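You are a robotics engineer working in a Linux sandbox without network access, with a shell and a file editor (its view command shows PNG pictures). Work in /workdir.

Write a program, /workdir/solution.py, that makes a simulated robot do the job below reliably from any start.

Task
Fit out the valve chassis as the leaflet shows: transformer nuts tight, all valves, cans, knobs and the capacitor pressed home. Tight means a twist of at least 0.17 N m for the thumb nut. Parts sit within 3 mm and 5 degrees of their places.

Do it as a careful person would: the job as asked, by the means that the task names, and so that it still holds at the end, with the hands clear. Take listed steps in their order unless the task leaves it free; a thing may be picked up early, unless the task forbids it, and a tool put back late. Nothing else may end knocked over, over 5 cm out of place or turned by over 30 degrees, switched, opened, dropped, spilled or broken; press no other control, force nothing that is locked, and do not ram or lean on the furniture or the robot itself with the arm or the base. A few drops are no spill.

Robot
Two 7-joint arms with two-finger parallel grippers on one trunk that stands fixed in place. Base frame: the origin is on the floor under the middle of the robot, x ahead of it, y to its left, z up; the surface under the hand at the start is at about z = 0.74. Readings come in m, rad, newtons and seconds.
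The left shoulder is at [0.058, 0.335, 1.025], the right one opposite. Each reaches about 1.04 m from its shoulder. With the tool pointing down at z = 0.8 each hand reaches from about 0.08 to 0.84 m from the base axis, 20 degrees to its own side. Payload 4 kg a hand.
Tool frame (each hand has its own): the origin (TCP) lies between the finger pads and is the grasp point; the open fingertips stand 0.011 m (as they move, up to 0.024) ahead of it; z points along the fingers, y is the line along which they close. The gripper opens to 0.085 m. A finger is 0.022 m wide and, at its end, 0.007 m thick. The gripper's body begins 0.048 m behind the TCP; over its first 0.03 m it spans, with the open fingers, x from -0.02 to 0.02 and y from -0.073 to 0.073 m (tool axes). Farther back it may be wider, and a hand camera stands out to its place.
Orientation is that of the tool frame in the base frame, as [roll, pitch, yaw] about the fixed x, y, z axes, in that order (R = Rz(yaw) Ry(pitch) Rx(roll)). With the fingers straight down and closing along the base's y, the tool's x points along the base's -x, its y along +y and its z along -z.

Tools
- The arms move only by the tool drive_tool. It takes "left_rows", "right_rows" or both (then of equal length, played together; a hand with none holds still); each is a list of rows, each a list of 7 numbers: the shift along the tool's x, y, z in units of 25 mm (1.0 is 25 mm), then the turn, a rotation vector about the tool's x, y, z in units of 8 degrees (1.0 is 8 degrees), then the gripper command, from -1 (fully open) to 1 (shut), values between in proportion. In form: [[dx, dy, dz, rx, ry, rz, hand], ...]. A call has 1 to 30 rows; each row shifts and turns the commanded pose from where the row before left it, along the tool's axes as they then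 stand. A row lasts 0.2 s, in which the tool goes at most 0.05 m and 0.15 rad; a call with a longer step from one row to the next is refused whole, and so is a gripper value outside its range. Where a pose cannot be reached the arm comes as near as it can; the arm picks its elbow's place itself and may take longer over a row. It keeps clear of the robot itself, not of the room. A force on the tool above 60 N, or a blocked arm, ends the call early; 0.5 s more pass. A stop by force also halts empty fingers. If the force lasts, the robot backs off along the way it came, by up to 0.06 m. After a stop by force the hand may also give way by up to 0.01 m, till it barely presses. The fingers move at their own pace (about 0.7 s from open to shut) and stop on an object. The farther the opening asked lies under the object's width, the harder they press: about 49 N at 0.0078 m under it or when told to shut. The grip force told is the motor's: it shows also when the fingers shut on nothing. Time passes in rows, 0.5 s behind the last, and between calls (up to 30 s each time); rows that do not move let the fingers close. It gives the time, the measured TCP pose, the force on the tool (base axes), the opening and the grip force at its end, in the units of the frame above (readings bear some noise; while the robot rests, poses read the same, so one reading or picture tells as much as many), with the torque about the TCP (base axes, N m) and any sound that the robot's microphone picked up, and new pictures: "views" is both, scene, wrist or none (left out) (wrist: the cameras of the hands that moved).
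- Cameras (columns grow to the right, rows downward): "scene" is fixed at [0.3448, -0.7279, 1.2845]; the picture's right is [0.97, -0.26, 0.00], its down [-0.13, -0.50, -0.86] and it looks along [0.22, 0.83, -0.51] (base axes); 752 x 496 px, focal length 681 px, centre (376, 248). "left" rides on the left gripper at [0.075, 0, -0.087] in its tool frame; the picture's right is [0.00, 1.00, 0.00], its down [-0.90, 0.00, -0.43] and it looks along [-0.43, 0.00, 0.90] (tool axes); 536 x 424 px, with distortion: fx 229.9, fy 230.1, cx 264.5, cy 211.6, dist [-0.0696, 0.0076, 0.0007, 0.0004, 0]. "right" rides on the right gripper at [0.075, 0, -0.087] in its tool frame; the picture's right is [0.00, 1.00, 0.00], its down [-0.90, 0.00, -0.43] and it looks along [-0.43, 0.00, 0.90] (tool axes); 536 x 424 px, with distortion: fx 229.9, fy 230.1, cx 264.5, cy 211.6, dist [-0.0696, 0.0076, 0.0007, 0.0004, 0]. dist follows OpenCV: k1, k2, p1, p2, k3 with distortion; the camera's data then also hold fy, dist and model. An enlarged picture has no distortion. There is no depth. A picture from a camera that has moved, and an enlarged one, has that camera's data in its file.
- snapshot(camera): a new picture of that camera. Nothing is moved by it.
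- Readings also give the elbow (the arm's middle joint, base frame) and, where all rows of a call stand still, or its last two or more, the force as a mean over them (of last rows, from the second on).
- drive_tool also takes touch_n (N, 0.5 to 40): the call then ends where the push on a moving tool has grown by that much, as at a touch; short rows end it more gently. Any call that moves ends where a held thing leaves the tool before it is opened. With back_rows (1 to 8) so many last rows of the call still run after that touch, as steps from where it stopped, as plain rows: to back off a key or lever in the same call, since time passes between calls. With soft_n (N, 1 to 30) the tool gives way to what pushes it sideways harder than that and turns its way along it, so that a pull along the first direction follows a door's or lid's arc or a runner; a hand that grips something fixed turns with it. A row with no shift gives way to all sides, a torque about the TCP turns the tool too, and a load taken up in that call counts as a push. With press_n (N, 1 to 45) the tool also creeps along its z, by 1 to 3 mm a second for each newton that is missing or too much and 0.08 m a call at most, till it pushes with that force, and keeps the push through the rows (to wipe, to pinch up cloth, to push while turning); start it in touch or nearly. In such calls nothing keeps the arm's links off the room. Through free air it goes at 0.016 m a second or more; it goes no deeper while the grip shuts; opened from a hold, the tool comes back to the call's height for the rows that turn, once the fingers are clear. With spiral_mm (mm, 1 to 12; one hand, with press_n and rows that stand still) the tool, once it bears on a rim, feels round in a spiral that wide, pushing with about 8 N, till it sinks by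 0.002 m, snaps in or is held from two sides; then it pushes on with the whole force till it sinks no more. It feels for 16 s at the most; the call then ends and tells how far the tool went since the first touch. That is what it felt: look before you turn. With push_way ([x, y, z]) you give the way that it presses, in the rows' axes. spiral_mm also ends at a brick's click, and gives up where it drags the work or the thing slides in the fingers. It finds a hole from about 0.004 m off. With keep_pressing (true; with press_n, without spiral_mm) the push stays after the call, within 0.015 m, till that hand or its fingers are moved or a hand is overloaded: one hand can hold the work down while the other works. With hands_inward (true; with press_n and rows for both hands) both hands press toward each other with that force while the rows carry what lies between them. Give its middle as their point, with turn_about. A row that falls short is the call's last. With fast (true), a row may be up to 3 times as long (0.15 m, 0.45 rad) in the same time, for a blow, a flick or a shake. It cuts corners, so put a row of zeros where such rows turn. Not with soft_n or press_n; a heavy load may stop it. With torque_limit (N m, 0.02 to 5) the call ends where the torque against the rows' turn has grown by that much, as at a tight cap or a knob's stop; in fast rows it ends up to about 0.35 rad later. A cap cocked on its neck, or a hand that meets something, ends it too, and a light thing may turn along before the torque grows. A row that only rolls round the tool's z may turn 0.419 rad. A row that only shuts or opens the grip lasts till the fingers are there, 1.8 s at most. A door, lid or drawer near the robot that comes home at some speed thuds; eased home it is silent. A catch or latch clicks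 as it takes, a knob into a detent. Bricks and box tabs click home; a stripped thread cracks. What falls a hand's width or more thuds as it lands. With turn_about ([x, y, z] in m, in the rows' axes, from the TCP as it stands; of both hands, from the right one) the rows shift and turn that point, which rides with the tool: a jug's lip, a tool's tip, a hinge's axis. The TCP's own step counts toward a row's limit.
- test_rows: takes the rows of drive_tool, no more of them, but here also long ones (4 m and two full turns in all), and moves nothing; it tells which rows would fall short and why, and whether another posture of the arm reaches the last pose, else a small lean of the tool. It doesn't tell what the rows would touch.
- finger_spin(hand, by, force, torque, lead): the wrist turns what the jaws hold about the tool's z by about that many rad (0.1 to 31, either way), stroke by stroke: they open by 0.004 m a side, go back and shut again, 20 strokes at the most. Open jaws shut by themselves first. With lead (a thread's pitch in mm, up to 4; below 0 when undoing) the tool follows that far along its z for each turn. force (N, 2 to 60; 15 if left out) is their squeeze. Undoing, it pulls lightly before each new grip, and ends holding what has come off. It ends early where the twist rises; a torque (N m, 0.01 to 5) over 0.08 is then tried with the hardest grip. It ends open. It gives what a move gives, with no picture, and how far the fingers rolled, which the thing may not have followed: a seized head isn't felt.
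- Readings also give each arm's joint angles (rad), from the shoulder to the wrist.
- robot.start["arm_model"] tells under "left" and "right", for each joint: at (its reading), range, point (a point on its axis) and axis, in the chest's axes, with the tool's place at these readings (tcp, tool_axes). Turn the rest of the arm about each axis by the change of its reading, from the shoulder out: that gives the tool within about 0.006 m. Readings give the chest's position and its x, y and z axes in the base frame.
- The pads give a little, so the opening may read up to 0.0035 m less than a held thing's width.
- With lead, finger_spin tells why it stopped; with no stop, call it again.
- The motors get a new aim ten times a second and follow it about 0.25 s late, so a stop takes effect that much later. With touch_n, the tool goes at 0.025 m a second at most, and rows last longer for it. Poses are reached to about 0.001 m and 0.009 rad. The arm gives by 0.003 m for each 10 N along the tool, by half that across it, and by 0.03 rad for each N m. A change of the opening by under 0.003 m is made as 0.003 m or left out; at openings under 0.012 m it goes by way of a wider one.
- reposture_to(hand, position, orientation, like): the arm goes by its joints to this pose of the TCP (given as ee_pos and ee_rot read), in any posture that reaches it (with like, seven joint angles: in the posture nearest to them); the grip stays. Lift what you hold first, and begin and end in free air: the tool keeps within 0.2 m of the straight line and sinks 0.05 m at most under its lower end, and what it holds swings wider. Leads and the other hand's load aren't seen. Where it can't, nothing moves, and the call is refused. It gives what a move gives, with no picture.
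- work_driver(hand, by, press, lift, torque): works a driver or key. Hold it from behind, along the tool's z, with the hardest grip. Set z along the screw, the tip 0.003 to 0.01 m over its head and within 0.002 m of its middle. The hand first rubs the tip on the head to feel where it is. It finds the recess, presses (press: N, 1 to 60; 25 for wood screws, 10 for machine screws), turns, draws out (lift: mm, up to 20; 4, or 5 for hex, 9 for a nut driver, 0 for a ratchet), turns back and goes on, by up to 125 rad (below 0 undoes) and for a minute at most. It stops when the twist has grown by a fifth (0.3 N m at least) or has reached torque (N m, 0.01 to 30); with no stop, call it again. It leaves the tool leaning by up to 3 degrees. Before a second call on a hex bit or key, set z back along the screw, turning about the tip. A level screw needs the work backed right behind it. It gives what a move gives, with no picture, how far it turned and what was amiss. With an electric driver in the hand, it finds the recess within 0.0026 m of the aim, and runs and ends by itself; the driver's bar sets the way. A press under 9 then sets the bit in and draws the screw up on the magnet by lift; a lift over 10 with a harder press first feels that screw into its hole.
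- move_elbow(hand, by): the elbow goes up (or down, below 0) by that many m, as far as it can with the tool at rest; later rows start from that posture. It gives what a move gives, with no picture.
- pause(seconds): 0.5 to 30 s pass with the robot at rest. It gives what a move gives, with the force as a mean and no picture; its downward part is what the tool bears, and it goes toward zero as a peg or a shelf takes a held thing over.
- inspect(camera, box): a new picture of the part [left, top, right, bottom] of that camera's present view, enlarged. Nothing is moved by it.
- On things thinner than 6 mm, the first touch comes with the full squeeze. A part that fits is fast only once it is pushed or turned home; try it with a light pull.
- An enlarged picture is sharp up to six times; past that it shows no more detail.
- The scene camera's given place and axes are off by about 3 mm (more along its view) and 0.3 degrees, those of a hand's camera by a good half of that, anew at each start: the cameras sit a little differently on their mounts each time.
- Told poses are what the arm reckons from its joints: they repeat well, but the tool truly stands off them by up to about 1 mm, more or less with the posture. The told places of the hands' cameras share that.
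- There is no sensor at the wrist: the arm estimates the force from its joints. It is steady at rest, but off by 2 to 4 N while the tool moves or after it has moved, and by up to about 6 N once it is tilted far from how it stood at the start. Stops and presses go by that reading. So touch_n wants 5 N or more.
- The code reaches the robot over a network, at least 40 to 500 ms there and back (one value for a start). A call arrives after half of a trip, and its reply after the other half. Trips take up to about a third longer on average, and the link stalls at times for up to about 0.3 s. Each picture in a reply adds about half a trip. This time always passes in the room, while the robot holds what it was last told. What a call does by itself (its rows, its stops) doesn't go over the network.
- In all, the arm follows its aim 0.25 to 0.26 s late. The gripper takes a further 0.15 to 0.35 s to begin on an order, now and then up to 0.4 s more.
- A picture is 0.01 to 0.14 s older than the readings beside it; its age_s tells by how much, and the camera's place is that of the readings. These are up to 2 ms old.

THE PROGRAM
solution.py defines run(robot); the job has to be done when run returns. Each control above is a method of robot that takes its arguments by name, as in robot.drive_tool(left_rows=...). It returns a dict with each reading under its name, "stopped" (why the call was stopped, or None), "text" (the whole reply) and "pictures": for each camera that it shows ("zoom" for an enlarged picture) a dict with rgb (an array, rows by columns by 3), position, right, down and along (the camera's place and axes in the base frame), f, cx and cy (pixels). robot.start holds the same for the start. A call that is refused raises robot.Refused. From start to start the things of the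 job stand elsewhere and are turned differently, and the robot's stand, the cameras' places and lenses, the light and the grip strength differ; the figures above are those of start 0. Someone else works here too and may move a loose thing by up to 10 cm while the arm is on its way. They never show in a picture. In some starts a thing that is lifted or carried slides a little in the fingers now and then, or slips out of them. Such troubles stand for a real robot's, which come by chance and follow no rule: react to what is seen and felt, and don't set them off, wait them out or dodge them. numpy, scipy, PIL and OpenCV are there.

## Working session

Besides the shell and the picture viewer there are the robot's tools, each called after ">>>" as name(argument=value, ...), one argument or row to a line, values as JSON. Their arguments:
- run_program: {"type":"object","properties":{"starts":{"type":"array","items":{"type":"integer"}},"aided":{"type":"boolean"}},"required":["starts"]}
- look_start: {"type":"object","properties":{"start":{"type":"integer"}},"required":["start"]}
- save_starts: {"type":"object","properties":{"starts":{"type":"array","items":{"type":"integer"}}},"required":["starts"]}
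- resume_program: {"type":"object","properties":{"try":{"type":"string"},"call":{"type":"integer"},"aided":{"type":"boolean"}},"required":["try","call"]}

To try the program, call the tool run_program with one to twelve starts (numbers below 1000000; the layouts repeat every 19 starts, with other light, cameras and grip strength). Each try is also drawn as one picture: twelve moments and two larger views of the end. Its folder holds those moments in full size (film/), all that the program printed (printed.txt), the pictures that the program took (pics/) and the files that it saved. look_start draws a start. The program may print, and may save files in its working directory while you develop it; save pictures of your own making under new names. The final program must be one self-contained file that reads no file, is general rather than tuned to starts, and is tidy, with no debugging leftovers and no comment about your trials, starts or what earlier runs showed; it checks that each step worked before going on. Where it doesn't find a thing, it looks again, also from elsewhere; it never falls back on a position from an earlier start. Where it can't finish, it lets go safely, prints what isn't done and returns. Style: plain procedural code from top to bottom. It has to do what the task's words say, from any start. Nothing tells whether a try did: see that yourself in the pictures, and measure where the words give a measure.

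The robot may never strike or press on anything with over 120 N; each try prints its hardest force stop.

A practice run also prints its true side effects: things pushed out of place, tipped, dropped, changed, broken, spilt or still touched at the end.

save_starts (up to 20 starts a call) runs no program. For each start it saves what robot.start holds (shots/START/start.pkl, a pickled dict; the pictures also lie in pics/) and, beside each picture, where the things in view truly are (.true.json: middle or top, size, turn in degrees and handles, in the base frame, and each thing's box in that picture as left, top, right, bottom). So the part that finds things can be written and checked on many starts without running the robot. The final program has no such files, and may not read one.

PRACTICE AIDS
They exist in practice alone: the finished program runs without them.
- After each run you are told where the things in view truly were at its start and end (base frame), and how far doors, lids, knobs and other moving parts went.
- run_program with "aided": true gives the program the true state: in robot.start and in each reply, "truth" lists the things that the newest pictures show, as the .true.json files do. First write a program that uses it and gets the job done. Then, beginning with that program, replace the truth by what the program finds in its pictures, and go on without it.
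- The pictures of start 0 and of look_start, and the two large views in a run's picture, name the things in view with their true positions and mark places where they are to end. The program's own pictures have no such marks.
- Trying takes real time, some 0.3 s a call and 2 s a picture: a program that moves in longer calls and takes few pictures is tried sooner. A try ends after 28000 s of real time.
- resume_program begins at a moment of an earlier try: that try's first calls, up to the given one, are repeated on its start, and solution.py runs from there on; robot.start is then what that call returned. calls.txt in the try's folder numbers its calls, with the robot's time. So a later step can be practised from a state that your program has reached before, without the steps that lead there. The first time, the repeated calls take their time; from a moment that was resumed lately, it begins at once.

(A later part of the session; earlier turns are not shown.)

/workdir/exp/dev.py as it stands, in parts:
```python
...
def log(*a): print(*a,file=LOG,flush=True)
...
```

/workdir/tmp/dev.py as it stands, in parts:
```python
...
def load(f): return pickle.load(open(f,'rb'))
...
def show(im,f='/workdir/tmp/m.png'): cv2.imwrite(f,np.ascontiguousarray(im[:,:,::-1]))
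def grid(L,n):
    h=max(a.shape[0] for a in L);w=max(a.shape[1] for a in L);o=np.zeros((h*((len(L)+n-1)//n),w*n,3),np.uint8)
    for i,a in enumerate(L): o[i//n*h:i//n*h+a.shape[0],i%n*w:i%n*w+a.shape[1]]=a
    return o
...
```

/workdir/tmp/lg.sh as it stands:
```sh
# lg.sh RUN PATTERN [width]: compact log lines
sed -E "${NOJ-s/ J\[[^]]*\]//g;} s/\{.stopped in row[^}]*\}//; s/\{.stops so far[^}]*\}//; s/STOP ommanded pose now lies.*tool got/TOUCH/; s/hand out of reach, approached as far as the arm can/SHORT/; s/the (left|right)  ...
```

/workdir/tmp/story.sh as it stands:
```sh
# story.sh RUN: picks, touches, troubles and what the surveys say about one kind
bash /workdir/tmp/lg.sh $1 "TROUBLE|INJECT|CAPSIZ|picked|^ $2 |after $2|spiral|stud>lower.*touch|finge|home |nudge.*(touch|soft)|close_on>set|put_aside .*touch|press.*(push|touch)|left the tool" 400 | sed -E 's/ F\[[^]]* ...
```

```bash
cd /workdir && sed -n '123,310p' runs/032_start304/log.txt > runs/x/log.txt; bash tmp/lg.sh x . 220 | grep -v "survey>sweep" | grep -vE "^ (tall|small|large|screen|coil|knob)"
```

```text
=== STEP 3 capacitor call 88 real 586
89 505.7 look_at_end>travel>raise_elbow move_ 0 {by: .03814421957097891} L [.4253 .2061 .8772] F[-2.4, -.3, -2.1] w.0352 g.0 
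90 507.9 look_at_end>travel 7 L [.7088 .2606 .9017] F[-.6, -2.1, -.2] w.0451 g.0 
 before capacitor [.6857 .3292 .7555] ax[.31 .95 0.] fit .94
91 look_at_end>look_closely>look PIC left
 after capacitor [.6859 .3303 .7555] ax[.32 .95 0.] fit .94
92 510.3 travel 6 L [.6901 .346 .8299] F[-1.3, -.1, -2.1] w.0451 g.1 
 before capacitor [.688 .3365 .7555] ax[-.32 -.95 -0.] fit .94
93 look_closely>look PIC left
 after capacitor [.688 .3341 .7555] ax[-.31 -.95 -0.] fit .94
94 511.6 pick 1 L [.6904 .3425 .8002] F[-.5, -.2, -.9] w.0451 g.2 
95 513.8 feel_toward 8 {touch_n: 10} L [.6903 .3427 .7646] F[-.4, -.2, -2.7] w.0451 g.0 
96 515.6 close_on>set_grip 1 L [.6904 .3427 .7651] F[.0, -.3, -2.1] w.0307 g48.8 
 picked left cost 1.1 way .0 aside False hold capacitor [.0085 0. .0097] ax[1. 0. 0.] fit -1.00 recv capacitor [-0. 0. .0302] ax[0. 0. -1.] fit -1.00
97 517.4 lift 6 {touch_n: 9} L [.6904 .3427 .7903] F[-.2, .6, -.8] w.0307 g48.8 
98 522.4 hand_over>travel 17 L [.6105 .3128 .8209] F[1.6, 3.8, -1.1] w.0307 g48.8 R [.6113 .2422 .8756] F[-.3, -3.0, 1.2] w.0604 g.0 
99 525.9 hand_over>feel_toward 11 {touch_n: 10} R [.6112 .2776 .8403] F[-1.1, -2.9, .5] w.0604 g.1 
100 527.8 hand_over>close_on>set_grip 1 R [.6111 .278 .8406] F[-.1, -2.8, -.5] w.0307 g48.7 
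101 529.2 hand_over>let_go>set_grip 1 L [.6103 .3128 .8207] F[1.6, 4.0, -.7] w.0512 g.0 
102 530.2 hand_over 2 L [.6098 .3551 .8631] F[.6, 2.0, -.9] w.0512 g.0 
103 534.3 travel 16 L [.44 .54 .9795] F[-1.0, 1.1, -.8] w.0512 g.0 R [.38 .1109 .9135] F[.5, 1.0, 1.7] w.0307 g48.7 
104 look PIC right
105 535.3 approach 1 R [.3796 .1071 .9134] F[.5, 1.2, .0] w.0307 g48.8 
 home [.3792 .1081 .8498] chassis [.4995 .1108 .74] -25.02
106 536.3 lower 2 R [.3789 .1082 .8679] F[.0, -1.3, -1.1] w.0307 g48.8 
107 537.8 lower 7 {touch_n: 6} R [.3786 .1075 .8571] F[-1.9, -.3, 2.5] w.0307 g49.4 TOUCH 
108 539.3 press>push 5 {press_n: 32.604} R [.3797 .1086 .8568] F[-1.9, 1.9, 31.1] w.0307 g48.7 
109 540.3 withdraw 2 R [.3794 .1078 .866] F[-.3, -.2, -.9] w.0307 g48.7 
110 541.1 lower 1 R [.38 .1097 .8674] F[-1.0, -.4, -.4] w.0307 g48.5 
111 542.7 lower 7 {touch_n: 6} R [.3806 .1102 .8566] F[.7, .3, 3.3] w.0307 g49.0 TOUCH 
112 544.3 press>push 5 {press_n: 32.34} R [.3812 .1102 .8564] F[-1.1, .2, 31.3] w.0307 g48.9 
113 545.3 withdraw 2 R [.3807 .1107 .8657] F[.2, .1, .5] w.0307 g48.5 
114 546.0 lower 1 R [.3776 .1064 .869] F[-.5, -.5, -.9] w.0307 g49.2 
115 547.6 lower 7 {touch_n: 6} R [.3775 .1059 .857] F[-.6, .2, 1.1] w.0307 g49.1 TOUCH 
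116 549.2 press>push 5 {press_n: 32.406000000000006} R [.3767 .1052 .8567] F[-1.0, -1.4, 32.9] w.0307 g48.7 
117 550.2 withdraw 2 R [.3783 .1066 .8664] F[1.8, .0, -.5] w.0307 g48.6 
118 551.0 lower 1 R [.381 .1076 .868] F[-1.1, .6, 2.3] w.0307 g48.8 
119 552.6 lower 7 {touch_n: 6} R [.381 .1083 .8565] F[-.6, -.5, 2.3] w.0307 g48.3 TOUCH 
120 554.2 press>push 5 {press_n: 31.878} R [.3801 .1076 .8564] F[-.1, -2.3, 31.6] w.0307 g48.7 
121 555.2 withdraw 2 R [.3814 .1079 .8657] F[-.5, .0, -1.0] w.0307 g49.0 
122 556.0 lower 1 R [.3772 .1085 .8688] F[1.3, -1.7, .1] w.0307 g48.5 
123 557.6 lower 7 {touch_n: 6} R [.3774 .1083 .8563] F[-.2, .1, 3.0] w.0307 g49.1 TOUCH 
124 559.2 press>push 5 {press_n: 32.406000000000006} R [.3774 .1073 .8562] F[3.4, -1.1, 31.6] w.0307 g49.2 
125 560.2 withdraw 2 R [.3776 .1093 .8656] F[.6, .7, -2.1] w.0307 g48.6 
126 561.0 lower 1 R [.3795 .1052 .8688] F[.2, .0, -.4] w.0307 g49.1 
127 562.5 lower 7 {touch_n: 6} R [.3795 .1052 .8567] F[.9, 1.2, 2.4] w.0307 g49.0 TOUCH 
128 564.1 press>push 5 {press_n: 32.34} R [.3784 .105 .8566] F[-1.8, .4, 32.3] w.0307 g49.2 
129 565.1 withdraw 2 R [.3802 .1061 .8668] F[-.6, .0, .4] w.0307 g48.9 
130 565.9 lower 1 R [.3784 .1104 .8682] F[.1, -.7, .8] w.0307 g49.1 
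131 567.5 lower 7 {touch_n: 6} R [.3783 .1097 .8559] F[-.7, -.6, 3.2] w.0307 g48.7 TOUCH 
132 569.1 press>push 5 {press_n: 32.142} R [.3787 .1092 .8556] F[.3, -2.4, 31.6] w.0307 g49.1 
133 570.1 withdraw 2 R [.3786 .1104 .8649] F[-.1, -1.3, -.4] w.0307 g48.9 
134 570.9 lower 1 R [.3827 .1114 .8687] F[.1, -.6, -.5] w.0307 g48.8 
135 572.6 lower 7 {touch_n: 6} R [.3824 .1117 .855] F[1.7, -1.7, .7] w.0307 g48.3 TOUCH 
136 574.2 press>push 5 {press_n: 31.878} R [.383 .1125 .8544] F[2.0, 2.4, 31.7] w.0307 g49.0 
137 575.3 withdraw 2 R [.3825 .1116 .8639] F[-2.6, 1.3, -1.1] w.0307 g49.1 
138 576.1 lower 1 R [.3764 .1055 .8682] F[.4, -.2, -.5] w.0307 g48.8 
139 577.7 lower 7 {touch_n: 6} R [.377 .1053 .8561] F[-1.1, -.4, 2.8] w.0307 g48.9 TOUCH 
140 579.2 press>push 5 {press_n: 32.274} R [.3758 .1045 .8564] F[-1.3, -1.5, 34.1] w.0307 g49.4 
141 580.2 withdraw 2 R [.3767 .105 .867] F[-1.6, -.6, -.2] w.0307 g48.8 
142 581.0 lower 1 R [.3835 .1138 .8686] F[.1, -1.7, -.9] w.0307 g48.8 
143 582.7 lower 7 {touch_n: 6} R [.3837 .1136 .854] F[-.9, 1.7, 3.2] w.0307 g49.3 TOUCH 
144 584.3 press>push 5 {press_n: 32.538} R [.3846 .1145 .8535] F[2.3, 2.2, 30.4] w.0307 g48.9 
145 586.9 press_harder>press>push 10 {press_n: 32.274} R [.385 .1149 .8532] F[3.2, 3.9, 31.7] w.0307 g48.5 
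146 588.6 press_harder>let_go>set_grip 1 R [.385 .1148 .8531] F[-1.1, .3, 1.2] w.0396 g.0 
147 589.8 press_harder>withdraw 3 R [.3834 .1146 .8955] F[1.3, -.6, -.7] w.0391 g.1 
148 591.2 press_harder>set_grip 1 R [.3836 .1148 .8955] F[1.4, -.6, -.4] w.0 g34.6 
149 592.0 press_harder>lower 1 R [.3838 .1124 .8911] F[-1.0, .3, 2.1] w.0 g34.3 
150 593.8 press_harder>lower 6 {touch_n: 6} R [.3837 .1124 .8638] F[-.5, .6, 1.7] w.0 g34.6 
!!! TROUBLE the capacitor did not stay in its socket
151 595.2 withdraw 4 R [.3837 .1126 .9139] F[-.7, -2.5, 2.4] w.0 g35.0 
chassis [.5002 .1134 .74] -25.12010534720682 wall .692 [(leaflet, -1.0), (small rack, .88), (large rack, .81)]
 capacitor [.4384 -.0822 .7555] ax[-.9 .43 0.] fit .92
=== STEP 3 capacitor call 178 real 737
179 640.0 look_at_end>travel 8 L [.4965 -.1076 .8827] F[-.5, .9, -.3] w.0451 g.1 R [.4392 -.4606 .9803] F[.1, -.2, .7] w.06 g.1 
 before capacitor [.4384 -.0822 .7555] ax[-.9 .43 0.] fit .92
180 look_at_end>look_closely>look PIC left
 after capacitor [.4385 -.0801 .7555] ax[-.9 .43 0.] fit .92
181 641.6 travel 3 L [.4247 -.0737 .8299] F[-.5, .2, .1] w.0451 g.1 
 before capacitor [.4326 -.0773 .7555] ax[.9 -.43 -0.] fit .92
182 look_closely>look PIC left
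 after capacitor [.4346 -.0787 .7555] ax[.9 -.44 -0.] fit .92
183 642.8 pick 1 L [.4273 -.0756 .8004] F[-.8, 1.1, -.4] w.0451 g.0 
184 645.0 feel_toward 8 {touch_n: 10} L [.427 -.0754 .7643] F[-.5, .0, -1.0] w.0451 g.1 
185 646.8 close_on>set_grip 1 L [.4271 -.0755 .7648] F[-.6, -.2, -1.1] w.0304 g48.9 
 picked left cost 1.1 way .0 aside False hold capacitor [.0085 0. .0097] ax[1. 0. 0.] fit -1.00 recv capacitor [-0. 0. .0302] ax[0. 0. -1.] fit -1.00
186 648.6 lift 6 {touch_n: 9} L [.4269 -.075 .7906] F[-2.0, -.4, -2.2] w.0304 g48.7 
187 651.7 hand_over>travel 11 L [.4903 -.0882 .8208] F[1.5, 2.2, -1.4] w.0304 g48.4 
188 654.0 hand_over>travel 9 R [.49 -.1566 .8776] F[-.2, -3.9, -.2] w.06 g.0 
189 656.8 hand_over>feel_toward 11 {touch_n: 10} R [.4896 -.1211 .8411] F[-.7, -2.3, .1] w.06 g.1 
190 658.4 hand_over>close_on>set_grip 1 R [.4897 -.1214 .8413] F[.0, -3.1, .4] w.0307 g48.5 
191 659.8 hand_over>let_go>set_grip 1 L [.4905 -.0877 .8206] F[.1, 3.6, -1.3] w.0508 g.1 
192 660.8 hand_over 2 L [.49 -.0446 .8637] F[.0, 2.1, -.7] w.0508 g.1 
193 664.7 travel>raise_elbow move_ 0 {by: .09349898861021466} L [.4895 -.0453 .8635] F[.1, 2.3, -2.3] w.0508 g.0 
194 668.7 travel 16 L [.4394 .4827 .9805] F[-.4, -1.1, -1.1] w.0508 g.0 
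195 671.2 travel 9 R [.3792 .1105 .9154] F[-3.1, -.9, .0] w.0307 g48.9 
196 look PIC right
197 672.2 approach 1 R [.3787 .1061 .9147] F[-.2, .3, -.4] w.0307 g49.1 
 home [.3784 .1069 .8503] chassis [.4996 .1107 .74] -25.03
198 673.2 lower 2 R [.3787 .1066 .8679] F[-.4, .0, .7] w.0307 g49.0 
199 674.8 lower 7 {touch_n: 6} R [.3788 .1069 .8572] F[-.3, 1.7, 2.0] w.0307 g48.9 TOUCH 
200 676.4 press>push 5 {press_n: 32.274} R [.379 .1071 .8568] F[1.7, 1.5, 31.6] w.0307 g49.0 
201 677.4 withdraw 2 R [.3791 .1077 .8658] F[-1.3, .4, -.5] w.0307 g48.6 
202 678.2 lower 1 R [.3796 .1087 .8689] F[1.1, -1.2, -1.8] w.0307 g48.7 
203 679.8 lower 7 {touch_n: 6} R [.3793 .1087 .8566] F[-1.0, .1, 2.2] w.0307 g48.9 TOUCH 
204 681.4 press>push 5 {press_n: 32.274} R [.3801 .1093 .8557] F[1.8, 2.0, 29.5] w.0304 g48.8 
205 682.4 withdraw 2 R [.3794 .1083 .8641] F[-.1, -1.7, -1.6] w.0304 g48.8 
206 683.2 lower 1 R [.3768 .1056 .869] F[-2.6, -1.0, .4] w.0304 g48.9 
207 684.8 lower 7 {touch_n: 6} R [.3773 .1052 .8566] F[.0, -.6, 3.9] w.0304 g49.0 TOUCH 
208 686.4 press>push 5 {press_n: 32.34} R [.3765 .1042 .8566] F[-2.2, -.3, 33.2] w.0304 g49.3 
209 687.4 withdraw 2 R [.3771 .1058 .8676] F[-1.5, .5, -.3] w.0304 g49.1 
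210 688.2 lower 1 R [.3813 .1062 .868] F[1.6, .9, 1.4] w.0304 g48.8 
211 689.8 lower 7 {touch_n: 6} R [.3813 .1064 .8567] F[-.4, .2, -.2] w.0304 g48.6 TOUCH 
212 691.4 press>push 5 {press_n: 32.076} R [.3801 .1055 .8565] F[-1.0, -.3, 31.9] w.0304 g49.0 
213 692.4 withdraw 2 R [.381 .1067 .8652] F[-.6, 1.2, 1.1] w.0304 g48.8 
214 693.9 lower 1 R [.3769 .1074 .8683] F[-1.6, -2.6, .9] w.0304 g48.7 
215 695.4 lower 7 {touch_n: 6} R [.3774 .1078 .8562] F[.1, -1.0, 2.6] w.0304 g49.1 TOUCH 
216 697.0 press>push 5 {press_n: 32.406000000000006} R [.3772 .1067 .856] F[.9, .2, 31.7] w.0304 g48.8 
217 698.8 withdraw 2 R [.3766 .108 .866] F[1.7, -.3, .3] w.0304 g48.8 
218 699.7 lower 1 R [.3792 .1049 .8688] F[.5, .1, 1.2] w.0304 g49.0 
219 701.4 lower 7 {touch_n: 6} R [.3792 .1052 .8563] F[.8, -.6, 2.7] w.0304 g49.0 TOUCH 
220 703.0 press>push 5 {press_n: 32.34} R [.3784 .104 .8564] F[-1.9, -.9, 30.1] w.0304 g48.7 
221 704.1 withdraw 2 R [.3795 .105 .8661] F[.7, -2.3, -.3] w.0304 g48.9 
222 704.9 lower 1 R [.3774 .1087 .8682] F[-1.3, -1.4, -.7] w.0304 g48.8 
223 706.5 lower 7 {touch_n: 6} R [.378 .1085 .856] F[-.3, .2, 1.1] w.0304 g48.5 TOUCH 
224 708.1 press>push 5 {press_n: 32.01} R [.3784 .1078 .8557] F[-.3, -1.4, 31.5] w.0304 g49.3 
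225 709.8 withdraw 2 R [.3772 .1091 .8639] F[-1.1, -.3, .9] w.0304 g48.8 
226 710.6 lower 1 R [.3814 .1103 .8694] F[.7, -1.4, -1.5] w.0304 g49.1 
227 712.2 lower 7 {touch_n: 6} R [.3815 .1107 .8549] F[1.7, 2.4, .4] w.0304 g48.5 TOUCH 
228 713.8 press>push 5 {press_n: 32.01} R [.3823 .1114 .8543] F[.8, 4.2, 29.3] w.0304 g48.6 
229 715.0 withdraw 2 R [.3814 .1101 .8619] F[-1.4, -.6, -2.1] w.0304 g49.2 
230 715.8 lower 1 R [.3755 .1038 .8696] F[-.9, -.3, 1.1] w.0304 g48.8 
231 717.5 lower 7 {touch_n: 6} R [.3762 .104 .8561] F[-.9, -1.5, 1.4] w.0304 g48.3 TOUCH 
232 719.1 press>push 5 {press_n: 31.878} R [.3754 .1028 .856] F[-2.5, -2.8, 33.4] w.0304 g48.5 
233 720.8 withdraw 2 R [.3759 .104 .8663] F[.1, -1.9, .9] w.0304 g48.5 
234 721.7 lower 1 R [.3831 .112 .8684] F[-1.2, .0, 1.4] w.0304 g48.4 
235 723.6 lower 7 {touch_n: 6} R [.3836 .1129 .8537] F[.8, -.7, 1.1] w.0304 g49.0 TOUCH 
236 725.2 press>push 5 {press_n: 32.34} R [.3842 .1136 .8529] F[3.1, 3.5, 28.4] w.0304 g48.6 
237 727.8 press_harder>press>push 10 {press_n: 32.076} R [.3852 .1148 .85] F[4.6, 6.8, 30.6] w.0304 g49.0 
238 729.4 press_harder>let_go>set_grip 1 R [.3851 .1146 .85] F[-1.6, -.7, -1.1] w.0391 g.1 
239 731.3 press_harder>withdraw 3 R [.3824 .1121 .8911] F[-2.0, -.1, .0] w.0391 g.0 
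240 732.7 press_harder>set_grip 1 R [.3824 .1121 .8911] F[-1.9, -.2, .0] w.0 g37.5 
241 733.5 press_harder>lower 1 R [.3838 .113 .8903] F[-.5, .3, -.7] w.0 g37.5 
242 735.0 press_harder>lower 6 {touch_n: 6} R [.3838 .1131 .8804] F[-.4, .0, 2.6] w.0 g37.6 TOUCH 
243 738.6 press_harder>press>push 15 {press_n: 45} R [.376 .1046 .8763] F[-11.1, -14.6, 55.0] w.0 g39.5 {heard: snap}
244 739.8 withdraw 3 R [.3834 .1135 .9171] F[-.3, .5, -.5] w.0 g37.6 
=== STEP 4 large valve call 244 real 879
```

```bash
cd /workdir && cat tmp/crops.py; cat tmp/dev.py | head -40; python3 - <<'E'
import pickle
t=pickle.load(open('/workdir/runs/032_start304/truth104.pkl','rb'));print(type(t)); print(t if not isinstance(t,list) else [x for x in t if 'capac' in str(x)])
E
```

```text
import sys
exec(open('/workdir/tmp/dev.py').read())
# crops.py RUN cols n... : middle of close looks, held part of approach pictures
L=[]
for n in map(int,sys.argv[3:]):
    p=load(f'/workdir/runs/{sys.argv[1]}/pic{n:03d}.pkl');im=p['rgb'];h,w=im.shape[:2]
    c=im[int(h*.42):int(h*.42)+180,w//2-100:w//2+100] if 'approach' in p['fn'] else im[h//2-90:h//2+90,w//2-100:w//2+100]
    c=cv2.resize(c,(260,234),interpolation=cv2.INTER_AREA);cv2.putText(c,str(n),(3,14),0,.5,(255,255,0),1);L.append(c)
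show(grid(L,int(sys.argv[2])))
import sys,pickle,glob,time
import numpy as np
for f in sorted(glob.glob('/workdir/src/*.py')): exec(compile(open(f).read(),f,'exec'))
np.set_printoptions(suppress=True,linewidth=200,precision=4)
def load(f): return pickle.load(open(f,'rb'))
def survey_views(i):
    d=load(f'/workdir/data/survey{i}.pkl')
    return [make_view(p,p['hand'],np.zeros(6)) for p in d['pics']],d['truth']
def unfeat(F):
    F=F[...,:3]+np.array([10*(80-140)/368,10*(118-140)/368,np.log(368)])
    tot=np.exp(F[...,2]);a=F[...,0]*tot/10;b=F[...,1]*tot/10;g=(tot-30-a-b)/3
    return np.clip(np.stack([g+a,g,g+b],-1),0,255).astype(np.uint8)
def show(im,f='/workdir/tmp/m.png'): cv2.imwrite(f,np.ascontiguousarray(im[:,:,::-1]))
def grid(L,n):
    h=max(a.shape[0] for a in L);w=max(a.shape[1] for a in L);o=np.zeros((h*((len(L)+n-1)//n),w*n,3),np.uint8)
    for i,a in enumerate(L): o[i//n*h:i//n*h+a.shape[0],i%n*w:i%n*w+a.shape[1]]=a
    return o
cv2.setNumThreads(1)
np.set_printoptions(legacy='1.25')
def pic(run,n,mount):
    p=load(f'/workdir/runs/{run}/pic{n:03d}.pkl');return make_view(p,p['hand'],mount[p['hand']])
def state_at(run,n,kind='state'):
    f=max(f for f in glob.glob(f'/workdir/runs/{run}/{kind}*.pkl') if int(f[-7:-4])<=n);return SimpleNamespace(**{"unreached":[],**load(f)})
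<class 'list'>
[{'name': 'smoothing capacitor', 'centre': [0.379, 0.111, 0.883], 'size': [0.031, 0.031, 0.065], 'yaw': 139.0, 'tilt': 0, 'foot_top_z': [0.85, 0.915]}]
```

```bash
cd /workdir && python3 - <<'E'
exec(open('/workdir/tmp/dev.py').read())
R='/workdir/runs/032_start304/'
L=[]
for n in (104,196,573,524,560,562):
    p=load(R+f'pic{n:03d}.pkl');im=p['rgb'].copy();cv2.putText(im,str(n),(3,14),0,.5,(255,255,0),1);L.append(im)
    try: print(n,[ (x['name'],x['centre'],x.get('yaw'),x.get('tilt')) for x in load(R+f'truth{n:03d}.pkl') if any(k in x['name'] for k in ('capac','coil','chassis'))])
    except Exception as e: print(n,e)
show(grid(L,3))
E
```

```text
104 [('valve chassis', [0.501, 0.114, 0.785], -25.0, 0), ('copper coil can', [0.594, 0.305, 0.753], -7.0, 90), ('copper coil can', [0.527, 0.346, 0.753], -176.0, 90), ('smoothing capacitor', [0.379, 0.111, 0.883], 139.0, 0)]
196 [('valve chassis', [0.501, 0.114, 0.785], -25.0, 0), ('copper coil can', [0.594, 0.305, 0.753], -7.0, 90), ('copper coil can', [0.527, 0.346, 0.753], -176.0, 90), ('smoothing capacitor', [0.379, 0.111, 0.885], 124.0, 0)]
573 [('valve chassis', [0.501, 0.113, 0.785], -25.0, 0), ('copper coil can', [0.5, 0.112, 0.816], 94.0, 0), ('copper coil can', [0.571, 0.078, 0.925], 130.0, 180), ('smoothing capacitor', [0.38, 0.11, 0.82], 128.0, 1)]
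524 [('valve chassis', [0.501, 0.113, 0.785], -25.0, 0), ('copper coil can', [0.5, 0.112, 0.816], 94.0, 0), ('copper coil can', [0.527, 0.346, 0.753], -176.0, 90), ('smoothing capacitor', [0.38, 0.11, 0.82], 128.0, 1)]
560 [('valve chassis', [0.501, 0.113, 0.785], -25.0, 0), ('copper coil can', [0.5, 0.112, 0.816], 94.0, 0), ('copper coil can', [0.489, 0.253, 0.753], -30.0, 90), ('smoothing capacitor', [0.38, 0.11, 0.82], 128.0, 1)]
562 [('valve chassis', [0.501, 0.113, 0.785], -25.0, 0), ('copper coil can', [0.5, 0.112, 0.816], 94.0, 0), ('copper coil can', [0.489, 0.253, 0.753], -30.0, 90), ('smoothing capacitor', [0.38, 0.11, 0.82], 128.0, 1)]
```

View /workdir/tmp/m.png

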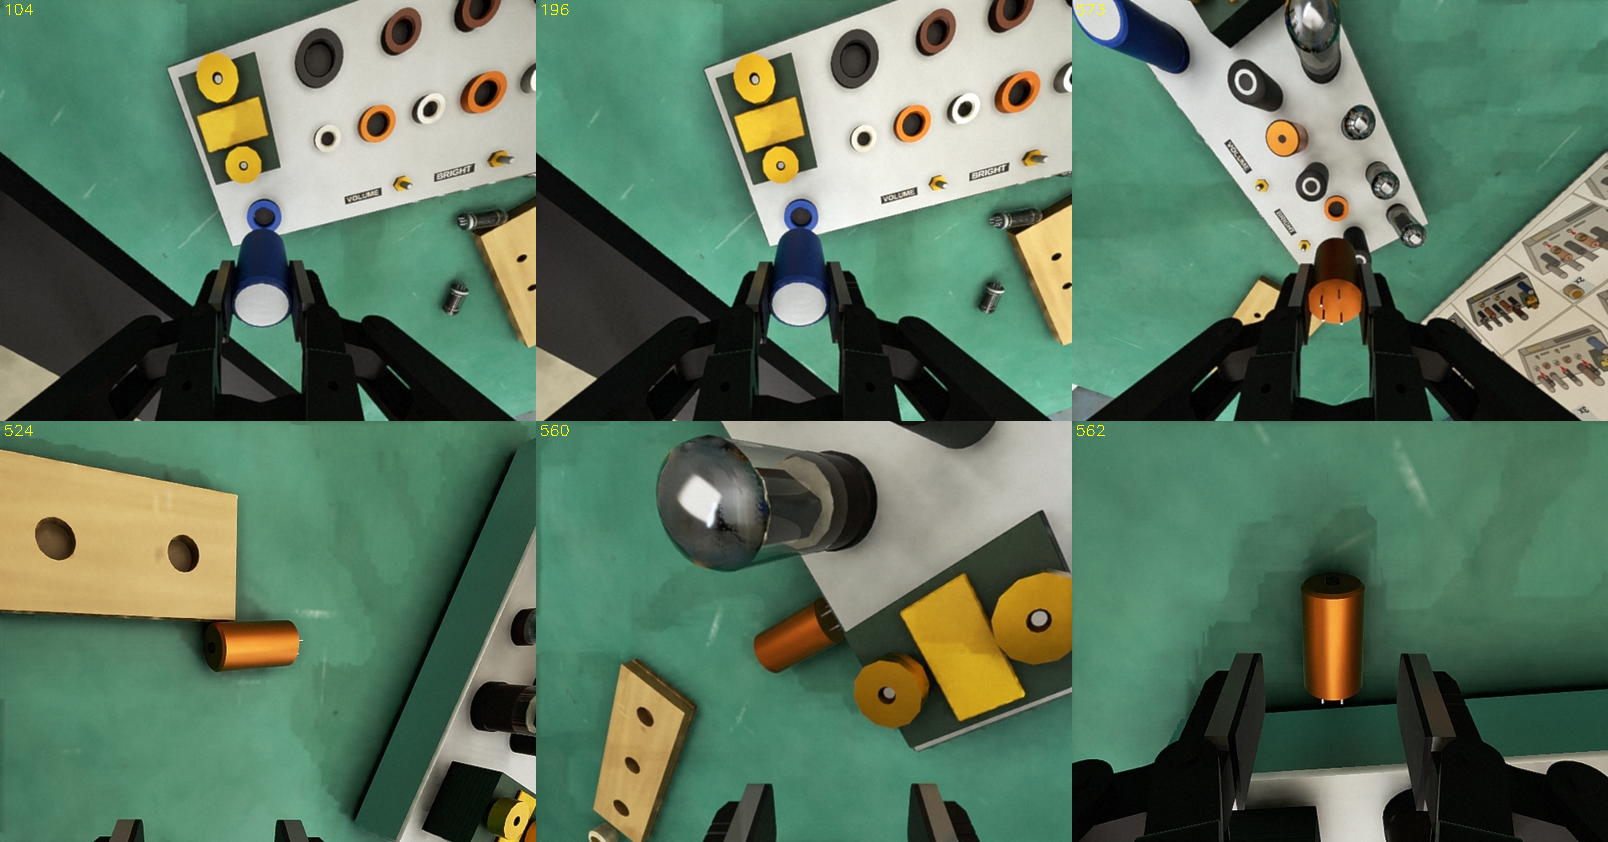

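```bash
cd /workdir
cat tmp/presses.py; python3 tmp/presses.py 29 | cut -c1-220 | tail -60; ls runs | grep -E "^0(2[0-9]|3)" | tr '\n' ' '; du -sh runs; df -h . | tail -1
```

```text
import re,sys,glob
import numpy as np
only=sys.argv[2:] 
rows=[]
for d in sorted(glob.glob('/workdir/runs/0*')):
    n=d.split('/')[-1]
    if int(n[:3])<int(sys.argv[1]): continue
    try: L=open(d+'/log.txt').read().split('\n')
    except: continue
    cur=None
    for l in L:
        if l.startswith('=== STEP'): kind=' '.join(l.split()[3:]).split(' call')[0]; cur=None
        m=re.match(r'  home \[(.*?)\]',l)
        if m: home=np.array(m[1].split(),float); cur=[]; rows.append((n,kind,cur))
        if cur is not None and 'press_home' in l:
            m=re.search(r'[LR] \[(.*?)\] F\[(.*?)\] w(\S+) g(\S+)',l)
            if not m: continue
            p=np.array(m[1].split(),float); h=1000*(p[2]-home[2]); F=float(m[2].split(',')[2])
            if 'lower' in l and 'touch_n' in l: cur.append(('H' if 'harder' in l else '')+f't{h:.1f}'+('*' if 'snap' in l else ''))
            elif 'push' in l: cur.append(('H' if 'harder' in l else '')+f'p{h:.1f}({F:.0f}/{float(m[4]):.0f})'+('*' if 'snap' in l else ''))
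by={}
for n,k,c in rows:
    if c: by.setdefault(k,[]).append((n,c))
for k,v in by.items():
    ok=[c for n,c in v if len(c)<=2 and c[-1].endswith('*')]
    t=[float(c[0][1:].rstrip('*')) for c in ok]; p=[float(c[1][1:].split('(')[0]) for c in ok if len(c)==2]
    print(k,'first-press ok',len(ok),'of',len(v),'touch',np.round(np.percentile(t,[0,25,50,75,100]),1),'home',np.round(np.percentile(p,[0,25,50,75,100]),1) if p else '')
    for n,c in v:
        if c not in ok: print('   ',n,' '.join(c)[:260])
capacitor first-press ok 15 of 27 touch [2.8 3.8 4.7 5.6 7.5] home [-2.5 -1.7 -1.1 -0.2  2.1]
    029_start202 t4.5 p2.4(21/65) t4.4 p2.2(22/65) t4.6 p1.7(21/64) Hp-0.3(-0/65) Ht26.8 Hp26.2(1/51)*
    029_start205 t2.9 p0.7(27/64) Hp-4.5(2/64)*
    029_start209 t6.5 p3.3(28/47) Hp2.8(32/47) Ht29.8 Hp27.1(46/37)*
    030_start213 t5.1 p2.1(22/42) Hp-0.9(27/42)*
    030_start214 t6.6 p4.3(23/41) t6.4 p4.2(24/41) t7.3 p7.1(26/41) t6.2 p4.2(22/40) Hp3.7(27/41) Ht28.6 Hp25.8(46/31)*
    030_start215 t5.8 p2.8(30/48) Hp-0.9(32/48)*
    030_start216 t6.4 p3.7(26/43) Hp0.4(29/44)*
    030_start218 t6.4 p6.4(27/46) t6.6 p6.2(27/46) t6.5 p6.4(27/46) t5.2 p-0.4(21/46)*
    032_start300 t5.4 p3.2(26/58) t5.6 p2.6(27/59) Hp-1.4(0/58)*
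    032_start304 t7.3 p7.0(31/49) t6.8 p6.6(31/49) t7.2 p6.9(33/49) t6.7 p6.6(32/49) t6.5 p6.4(32/49) t6.9 p6.8(32/49) t6.1 p5.8(32/49) t5.2 p4.6(32/49) t6.3 p6.6(34/49) t4.2 p3.7(30/49) Hp3.4(32/48) Ht14.0
    032_start304 t6.9 p6.5(32/49) t6.3 p5.4(30/49) t6.3 p6.3(33/49) t6.4 p6.2(32/49) t5.9 p5.7(32/49) t6.0 p6.1(30/49) t5.7 p5.4(32/49) t4.6 p4.0(29/49) t5.8 p5.7(33/48) t3.4 p2.6(28/49) Hp-0.3(31/49) Ht30.1 Hp26.0(55/40
    032_start306 t4.4 p1.6(25/56) Hp-2.7(-1/56)*
large valve first-press ok 24 of 26 touch [ 3.8  5.6  6.   7.2 11.5] home [-2.4 -0.9 -0.3  0.6  5.3]
    032_start301 t11.0 p11.0(37/51) t10.8 p10.8(36/52) t10.9 p10.7(36/52) t10.7 p10.5(36/52) t9.9 p3.6(34/52)*
    032_start311 t9.9 p9.7(37/54) t10.2 p9.8(38/54) t9.8 p3.4(35/54)*
tall valve first-press ok 78 of 78 touch [0.6 4.3 5.2 6.6 9.5] home [-7.4 -2.7 -1.2 -0.4  2.3]
small valve first-press ok 77 of 78 touch [ 1.2  5.   5.8  6.9 12.9] home [-5.7 -1.7 -1.1  0.   6.1]
    030_start224 t6.1 p6.0(34/51) t5.9 p6.0(33/51) t6.7 p-0.9(26/52)*
screening can first-press ok 62 of 78 touch [-2.1  0.4  2.1  6.5  8. ] home [-6.6 -1.9 -1.  -0.1  1.2]
    029_start203 t6.0 p-0.5(30/52) Hp-1.4(33/53)*
    029_start204 t1.8 p1.6(29/49) Hp0.6(33/49)*
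    029_start204 t0.8 p0.6(30/49) Hp-2.2(33/49)*
    029_start208 t1.9 p1.5(32/48) Hp0.2(32/48)*
    030_start212 t48.4 t49.8 t2.5 p1.9(25/41) Hp0.9(28/42)*
    030_start212 t48.2 t49.0 t2.7 p1.2(24/42)*
    030_start215 t-1.1 p-1.2(31/47) Hp-2.1(32/47)*
    030_start216 t2.1 p-0.6(25/44) Hp-1.4(28/44)*
    030_start218 t0.4 p-0.2(31/46) Hp-0.2(32/46) Ht23.5 Hp21.8(46/35)*
    032_start301 t-0.5 p-1.2(34/52) Hp-2.0(35/52)*
    032_start304 t1.0 p-1.8(28/48) Hp-5.7(32/49)*
    032_start304 t53.2 t-0.2 p-0.3(29/49) Hp-1.6(32/49)*
    032_start306 t2.3 p-2.3(30/58) Hp-22.4(32/58)*
    032_start306 t0.5 p-3.4(30/57) Hp-19.6(35/57)*
    032_start309 t-0.6 p-5.9(28/50) Hp-8.8(34/50)*
    032_start311 t1.1 p-3.0(27/54) Hp-7.5(35/54)*
coil can first-press ok 38 of 50 touch [-2.3 -0.1  0.6  1.2  3.9] home [-3.1 -1.9 -1.1 -0.4  0.8]
    029_start201 t3.3 p-0.9(27/49) Hp-2.4(33/50)*
    029_start202 t0.3 p-0.5(30/64) Hp-10.0(2/65)*
    029_start204 t1.6 p1.0(29/48) Hp-0.2(30/49)*
    030_start210 t0.8 p0.2(28/47) Hp-1.0(32/47)*
    030_start211 t0.0 p-0.4(30/48) Hp-1.6(33/48)*
    030_start211 t-0.3 p-1.1(29/48) Hp-1.6(31/47)*
    030_start212 t5.7 p5.7(27/42) t0.3 p-1.0(26/42)*
    030_start216 t-0.3 p-0.7(24/44) Hp-1.7(30/44)*
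    032_start300 t-0.5 p-1.4(31/59) Hp-9.2(38/58)*
    032_start304 t0.5 p0.6(30/49) Hp0.5(33/49) Ht31.5 Hp31.8(3/36)
    032_start309 t2.2 p-1.3(26/51) Hp-3.4(35/50)*
    032_start311 t5.1 p4.2(29/54) t-0.5 p-2.4(30/54)*
knob first-press ok 44 of 48 touch [-1.3  1.3  1.4  1.6  8.6] home [-2.7 -0.3 -0.1  0.1  0.4]
    029_start204 t2.2 p0.7(31/49) Hp0.0(32/49)*
    030_start216 t9.0 p0.8(26/44) Hp-0.2(30/44)*
    030_start218 t1.3 p0.9(30/46) Hp-0.1(33/45)*
    030_start224 t9.5 p1.2(24/52) Hp-0.2(34/52)*
020_start60 020_start61 020_start63 020_start73 021_start57 021_start58 021_start62 021_start64 022_start103 022_start109 022_start110 022_start112 023_start100 023_start102 023_start104 023_start105 023_start106 023_start116 023_start95 023_start96 024_start104 024_start107 024_start108 024_start117 024_start118 024_start119 024_start120 024_start121 025_start120 025_start121 025_start122 025_start123 025_start2 025_start21 025_start22 025_start55 026_start55 027_start55 028_start55 028_start56 029_start200 029_start201 029_start202 029_start203 029_start204 029_start205 029_start206 029_start207 029_start208 029_start209 030_start210 030_start211 030_start212 030_start213 030_start214 030_start215 030_start216 030_start217 030_start218 030_start219 030_start224 031_start300 031_start301 031_start302 031_start303 031_start304 031_start305 031_start306 031_start307 031_start308 031_start309 031_start310 031_start311 032_start300 032_start301 032_start304 032_start306 032_start309 032_start311 13G	runs
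/dev/vda        252G   15G   67G  19% /
```

```bash
cd /workdir && cat > tmp/seg.sh <<'E'
# seg.sh RUN FROMLINE TOLINE [width]
mkdir -p /workdir/runs/x; sed -n "$2,$3p" /workdir/runs/$1/log.txt > /workdir/runs/x/log.txt; cd /workdir; bash tmp/lg.sh x . ${4:-200} | grep -v "survey>sweep"
E
for s in 300 309 311; do echo $s; grep -n "TROUBLE" runs/032_start$s/log.txt; done; grep -n "=== STEP" runs/032_start311/log.txt | head -6;  grep -n "=== STEP 1[45]" runs/032_start300/log.txt; bash tmp/story.sh 032_start311 nut | head -40
```

```text
300
121:!!! TROUBLE the jaws did not close on a nut
536:!!! TROUBLE the coil can slipped out of the fingers
601:!!! TROUBLE the coil can came out again
652:!!! TROUBLE the coil can does not snap in
309
139:!!! TROUBLE the capacitor slipped out of the fingers
311
113:!!! TROUBLE the nut had to be tipped over
177:!!! TROUBLE the nut had to be tipped over
291:!!! TROUBLE the large valve slipped out of the fingers
589:!!! TROUBLE the screening can slipped out of the fingers
55:=== STEP 0 transformer call 35 real 104
73:=== STEP 1 nut call 48 real 138
97:=== STEP 2 nut call 67 real 352
159:=== STEP 2 nut call 107 real 423
223:=== STEP 2 nut call 147 real 501
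246:=== STEP 3 capacitor call 165 real 731
521:=== STEP 14 coil can call 390 real 1293
570:=== STEP 14 coil can call 427 real 1370
634:=== STEP 14 coil can call 478 real 1511
654:=== STEP 15 coil can call 493 real 1579
 nut [.4232 .4155 .748] ax[0. -0. -1.] fit .87
 nut [.6819 .3898 .748] ax[0. 0. 1.] fit .95
40 83.0 close_on>set_grip 1 L [.7445 .6045 .7692] w.052 g53.4 
 picked left cost 2.8 way 2.2 aside False hold transformer [-0. -0. .0128] ax[-.5 0. -.87]
 home [.4068 .2139 .8142]
46 93.2 seat_transformer>drop_over_stud>lower 14  L [.4078 .2134 .8155] w.052 g53.3 TOUCH 
 after nut [.682 .3896 .748] ax[0. 0. 1.] fit .95
53 104.5 close_on>set_grip 1 L [.6815 .3913 .7655] w.0231 g53.7 
 picked left cost .9 way .0 aside False hold nut [0. 0. .0176] ax[0. 0. -1.]
 home [.4043 .1955 .8455]
59 112.7 lower 8  L [.4057 .1952 .8512] w.0231 g53.6 TOUCH 
63 179.7 finge 0  L [.4062 .1949 .8526] w.0352 g.0 {fingers rolled: 16.581, strokes: 6}
64 250.7 finge 0  L [.4067 .1946 .8498] w.0352 g.0 {fingers rolled: 15.708, strokes: 6}
66 291.0 finge 0  L [.4065 .1957 .8501] w.0352 g.0 STOP the twist at the wrist rose to the torque asked for {fingers rolled: 5.411, strokes: 4}
 after nut [.4254 .4113 .748] ax[0. -0. -1.] fit .87
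74 308.1 close_on>set_grip 1 L [.4215 .4236 .7662] w.0231 g53.8 
 picked left cost 23.8 way 1.8 aside True hold nut [.0035 -0. .0224] ax[.71 -0. .71]
77 317.5 put_aside 9  L [.6699 .4016 .7647] w.0231 g53.4 TOUCH 
!!! TROUBLE the nut had to be tipped over
 nut [.6695 .4204 .7526] ax[.05 -1. 0.] fit .78
 after nut [.6693 .4202 .7526] ax[.03 -1. 0.] fit .78
 after nut [.6697 .4195 .7526] ax[-0. -1. 0.] fit .78
114 378.7 close_on>set_grip 1 L [.6694 .4122 .7678] w.0231 g54.1 
 picked left cost 13.7 way 1.2 aside True hold nut [0. 0. .0176] ax[.87 0. -.5]
117 387.0 put_aside 9  L [.6614 .4298 .7648] w.0231 g54.0 TOUCH 
!!! TROUBLE the nut had to be tipped over
 nut [.6684 .4205 .748] ax[0. 0. 1.] fit .93
 after nut [.669 .4206 .748] ax[0. 0. 1.] fit .93
152 444.3 close_on>set_grip 1 L [.6687 .4207 .7657] w.0245 g53.3 
 picked left cost 1.0 way .0 aside False hold nut [0. 0. .0176] ax[0. 0. -1.]
 home [.408 .2473 .8457]
158 451.8 lower 7  L [.4088 .247 .8506] w.0231 g53.5 TOUCH 
162 518.4 finge 0  L [.4085 .2473 .8525] w.0352 g.1 {fingers rolled: 16.406, strokes: 6}
163 590.3 finge 0  L [.4088 .247 .8502] w.0352 g.0 {fingers rolled: 15.708, strokes: 6}
164 629.8 finge 0  L [.4089 .2472 .85] w.0352 g.0 STOP the twist at the wrist rose to the torque asked for {fingers rolled: 5.847, strokes: 4}
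175 652.3 close_on>set_grip 1 L [.6793 .5191 .7648] w.0308 g53.9 
 picked left cost 1.0 way .0 aside False hold capacitor [.0085 0. .0097] ax[1. -0. -0.] fit -1.00 recv capacitor [-0. 0. .0302] ax[0. 0. -1.] fit -1.0
181 671.2 hand_over>close_on>set_grip 1 R [.61 -.0215 .8406] w.0308 g53.6 
 home [.402 .144 .8506]
191 688.4 press>push 5 {press_n: 35.64} R [.4025 .1428 .8507] w.0308 g53.5 {heard: snap}
```

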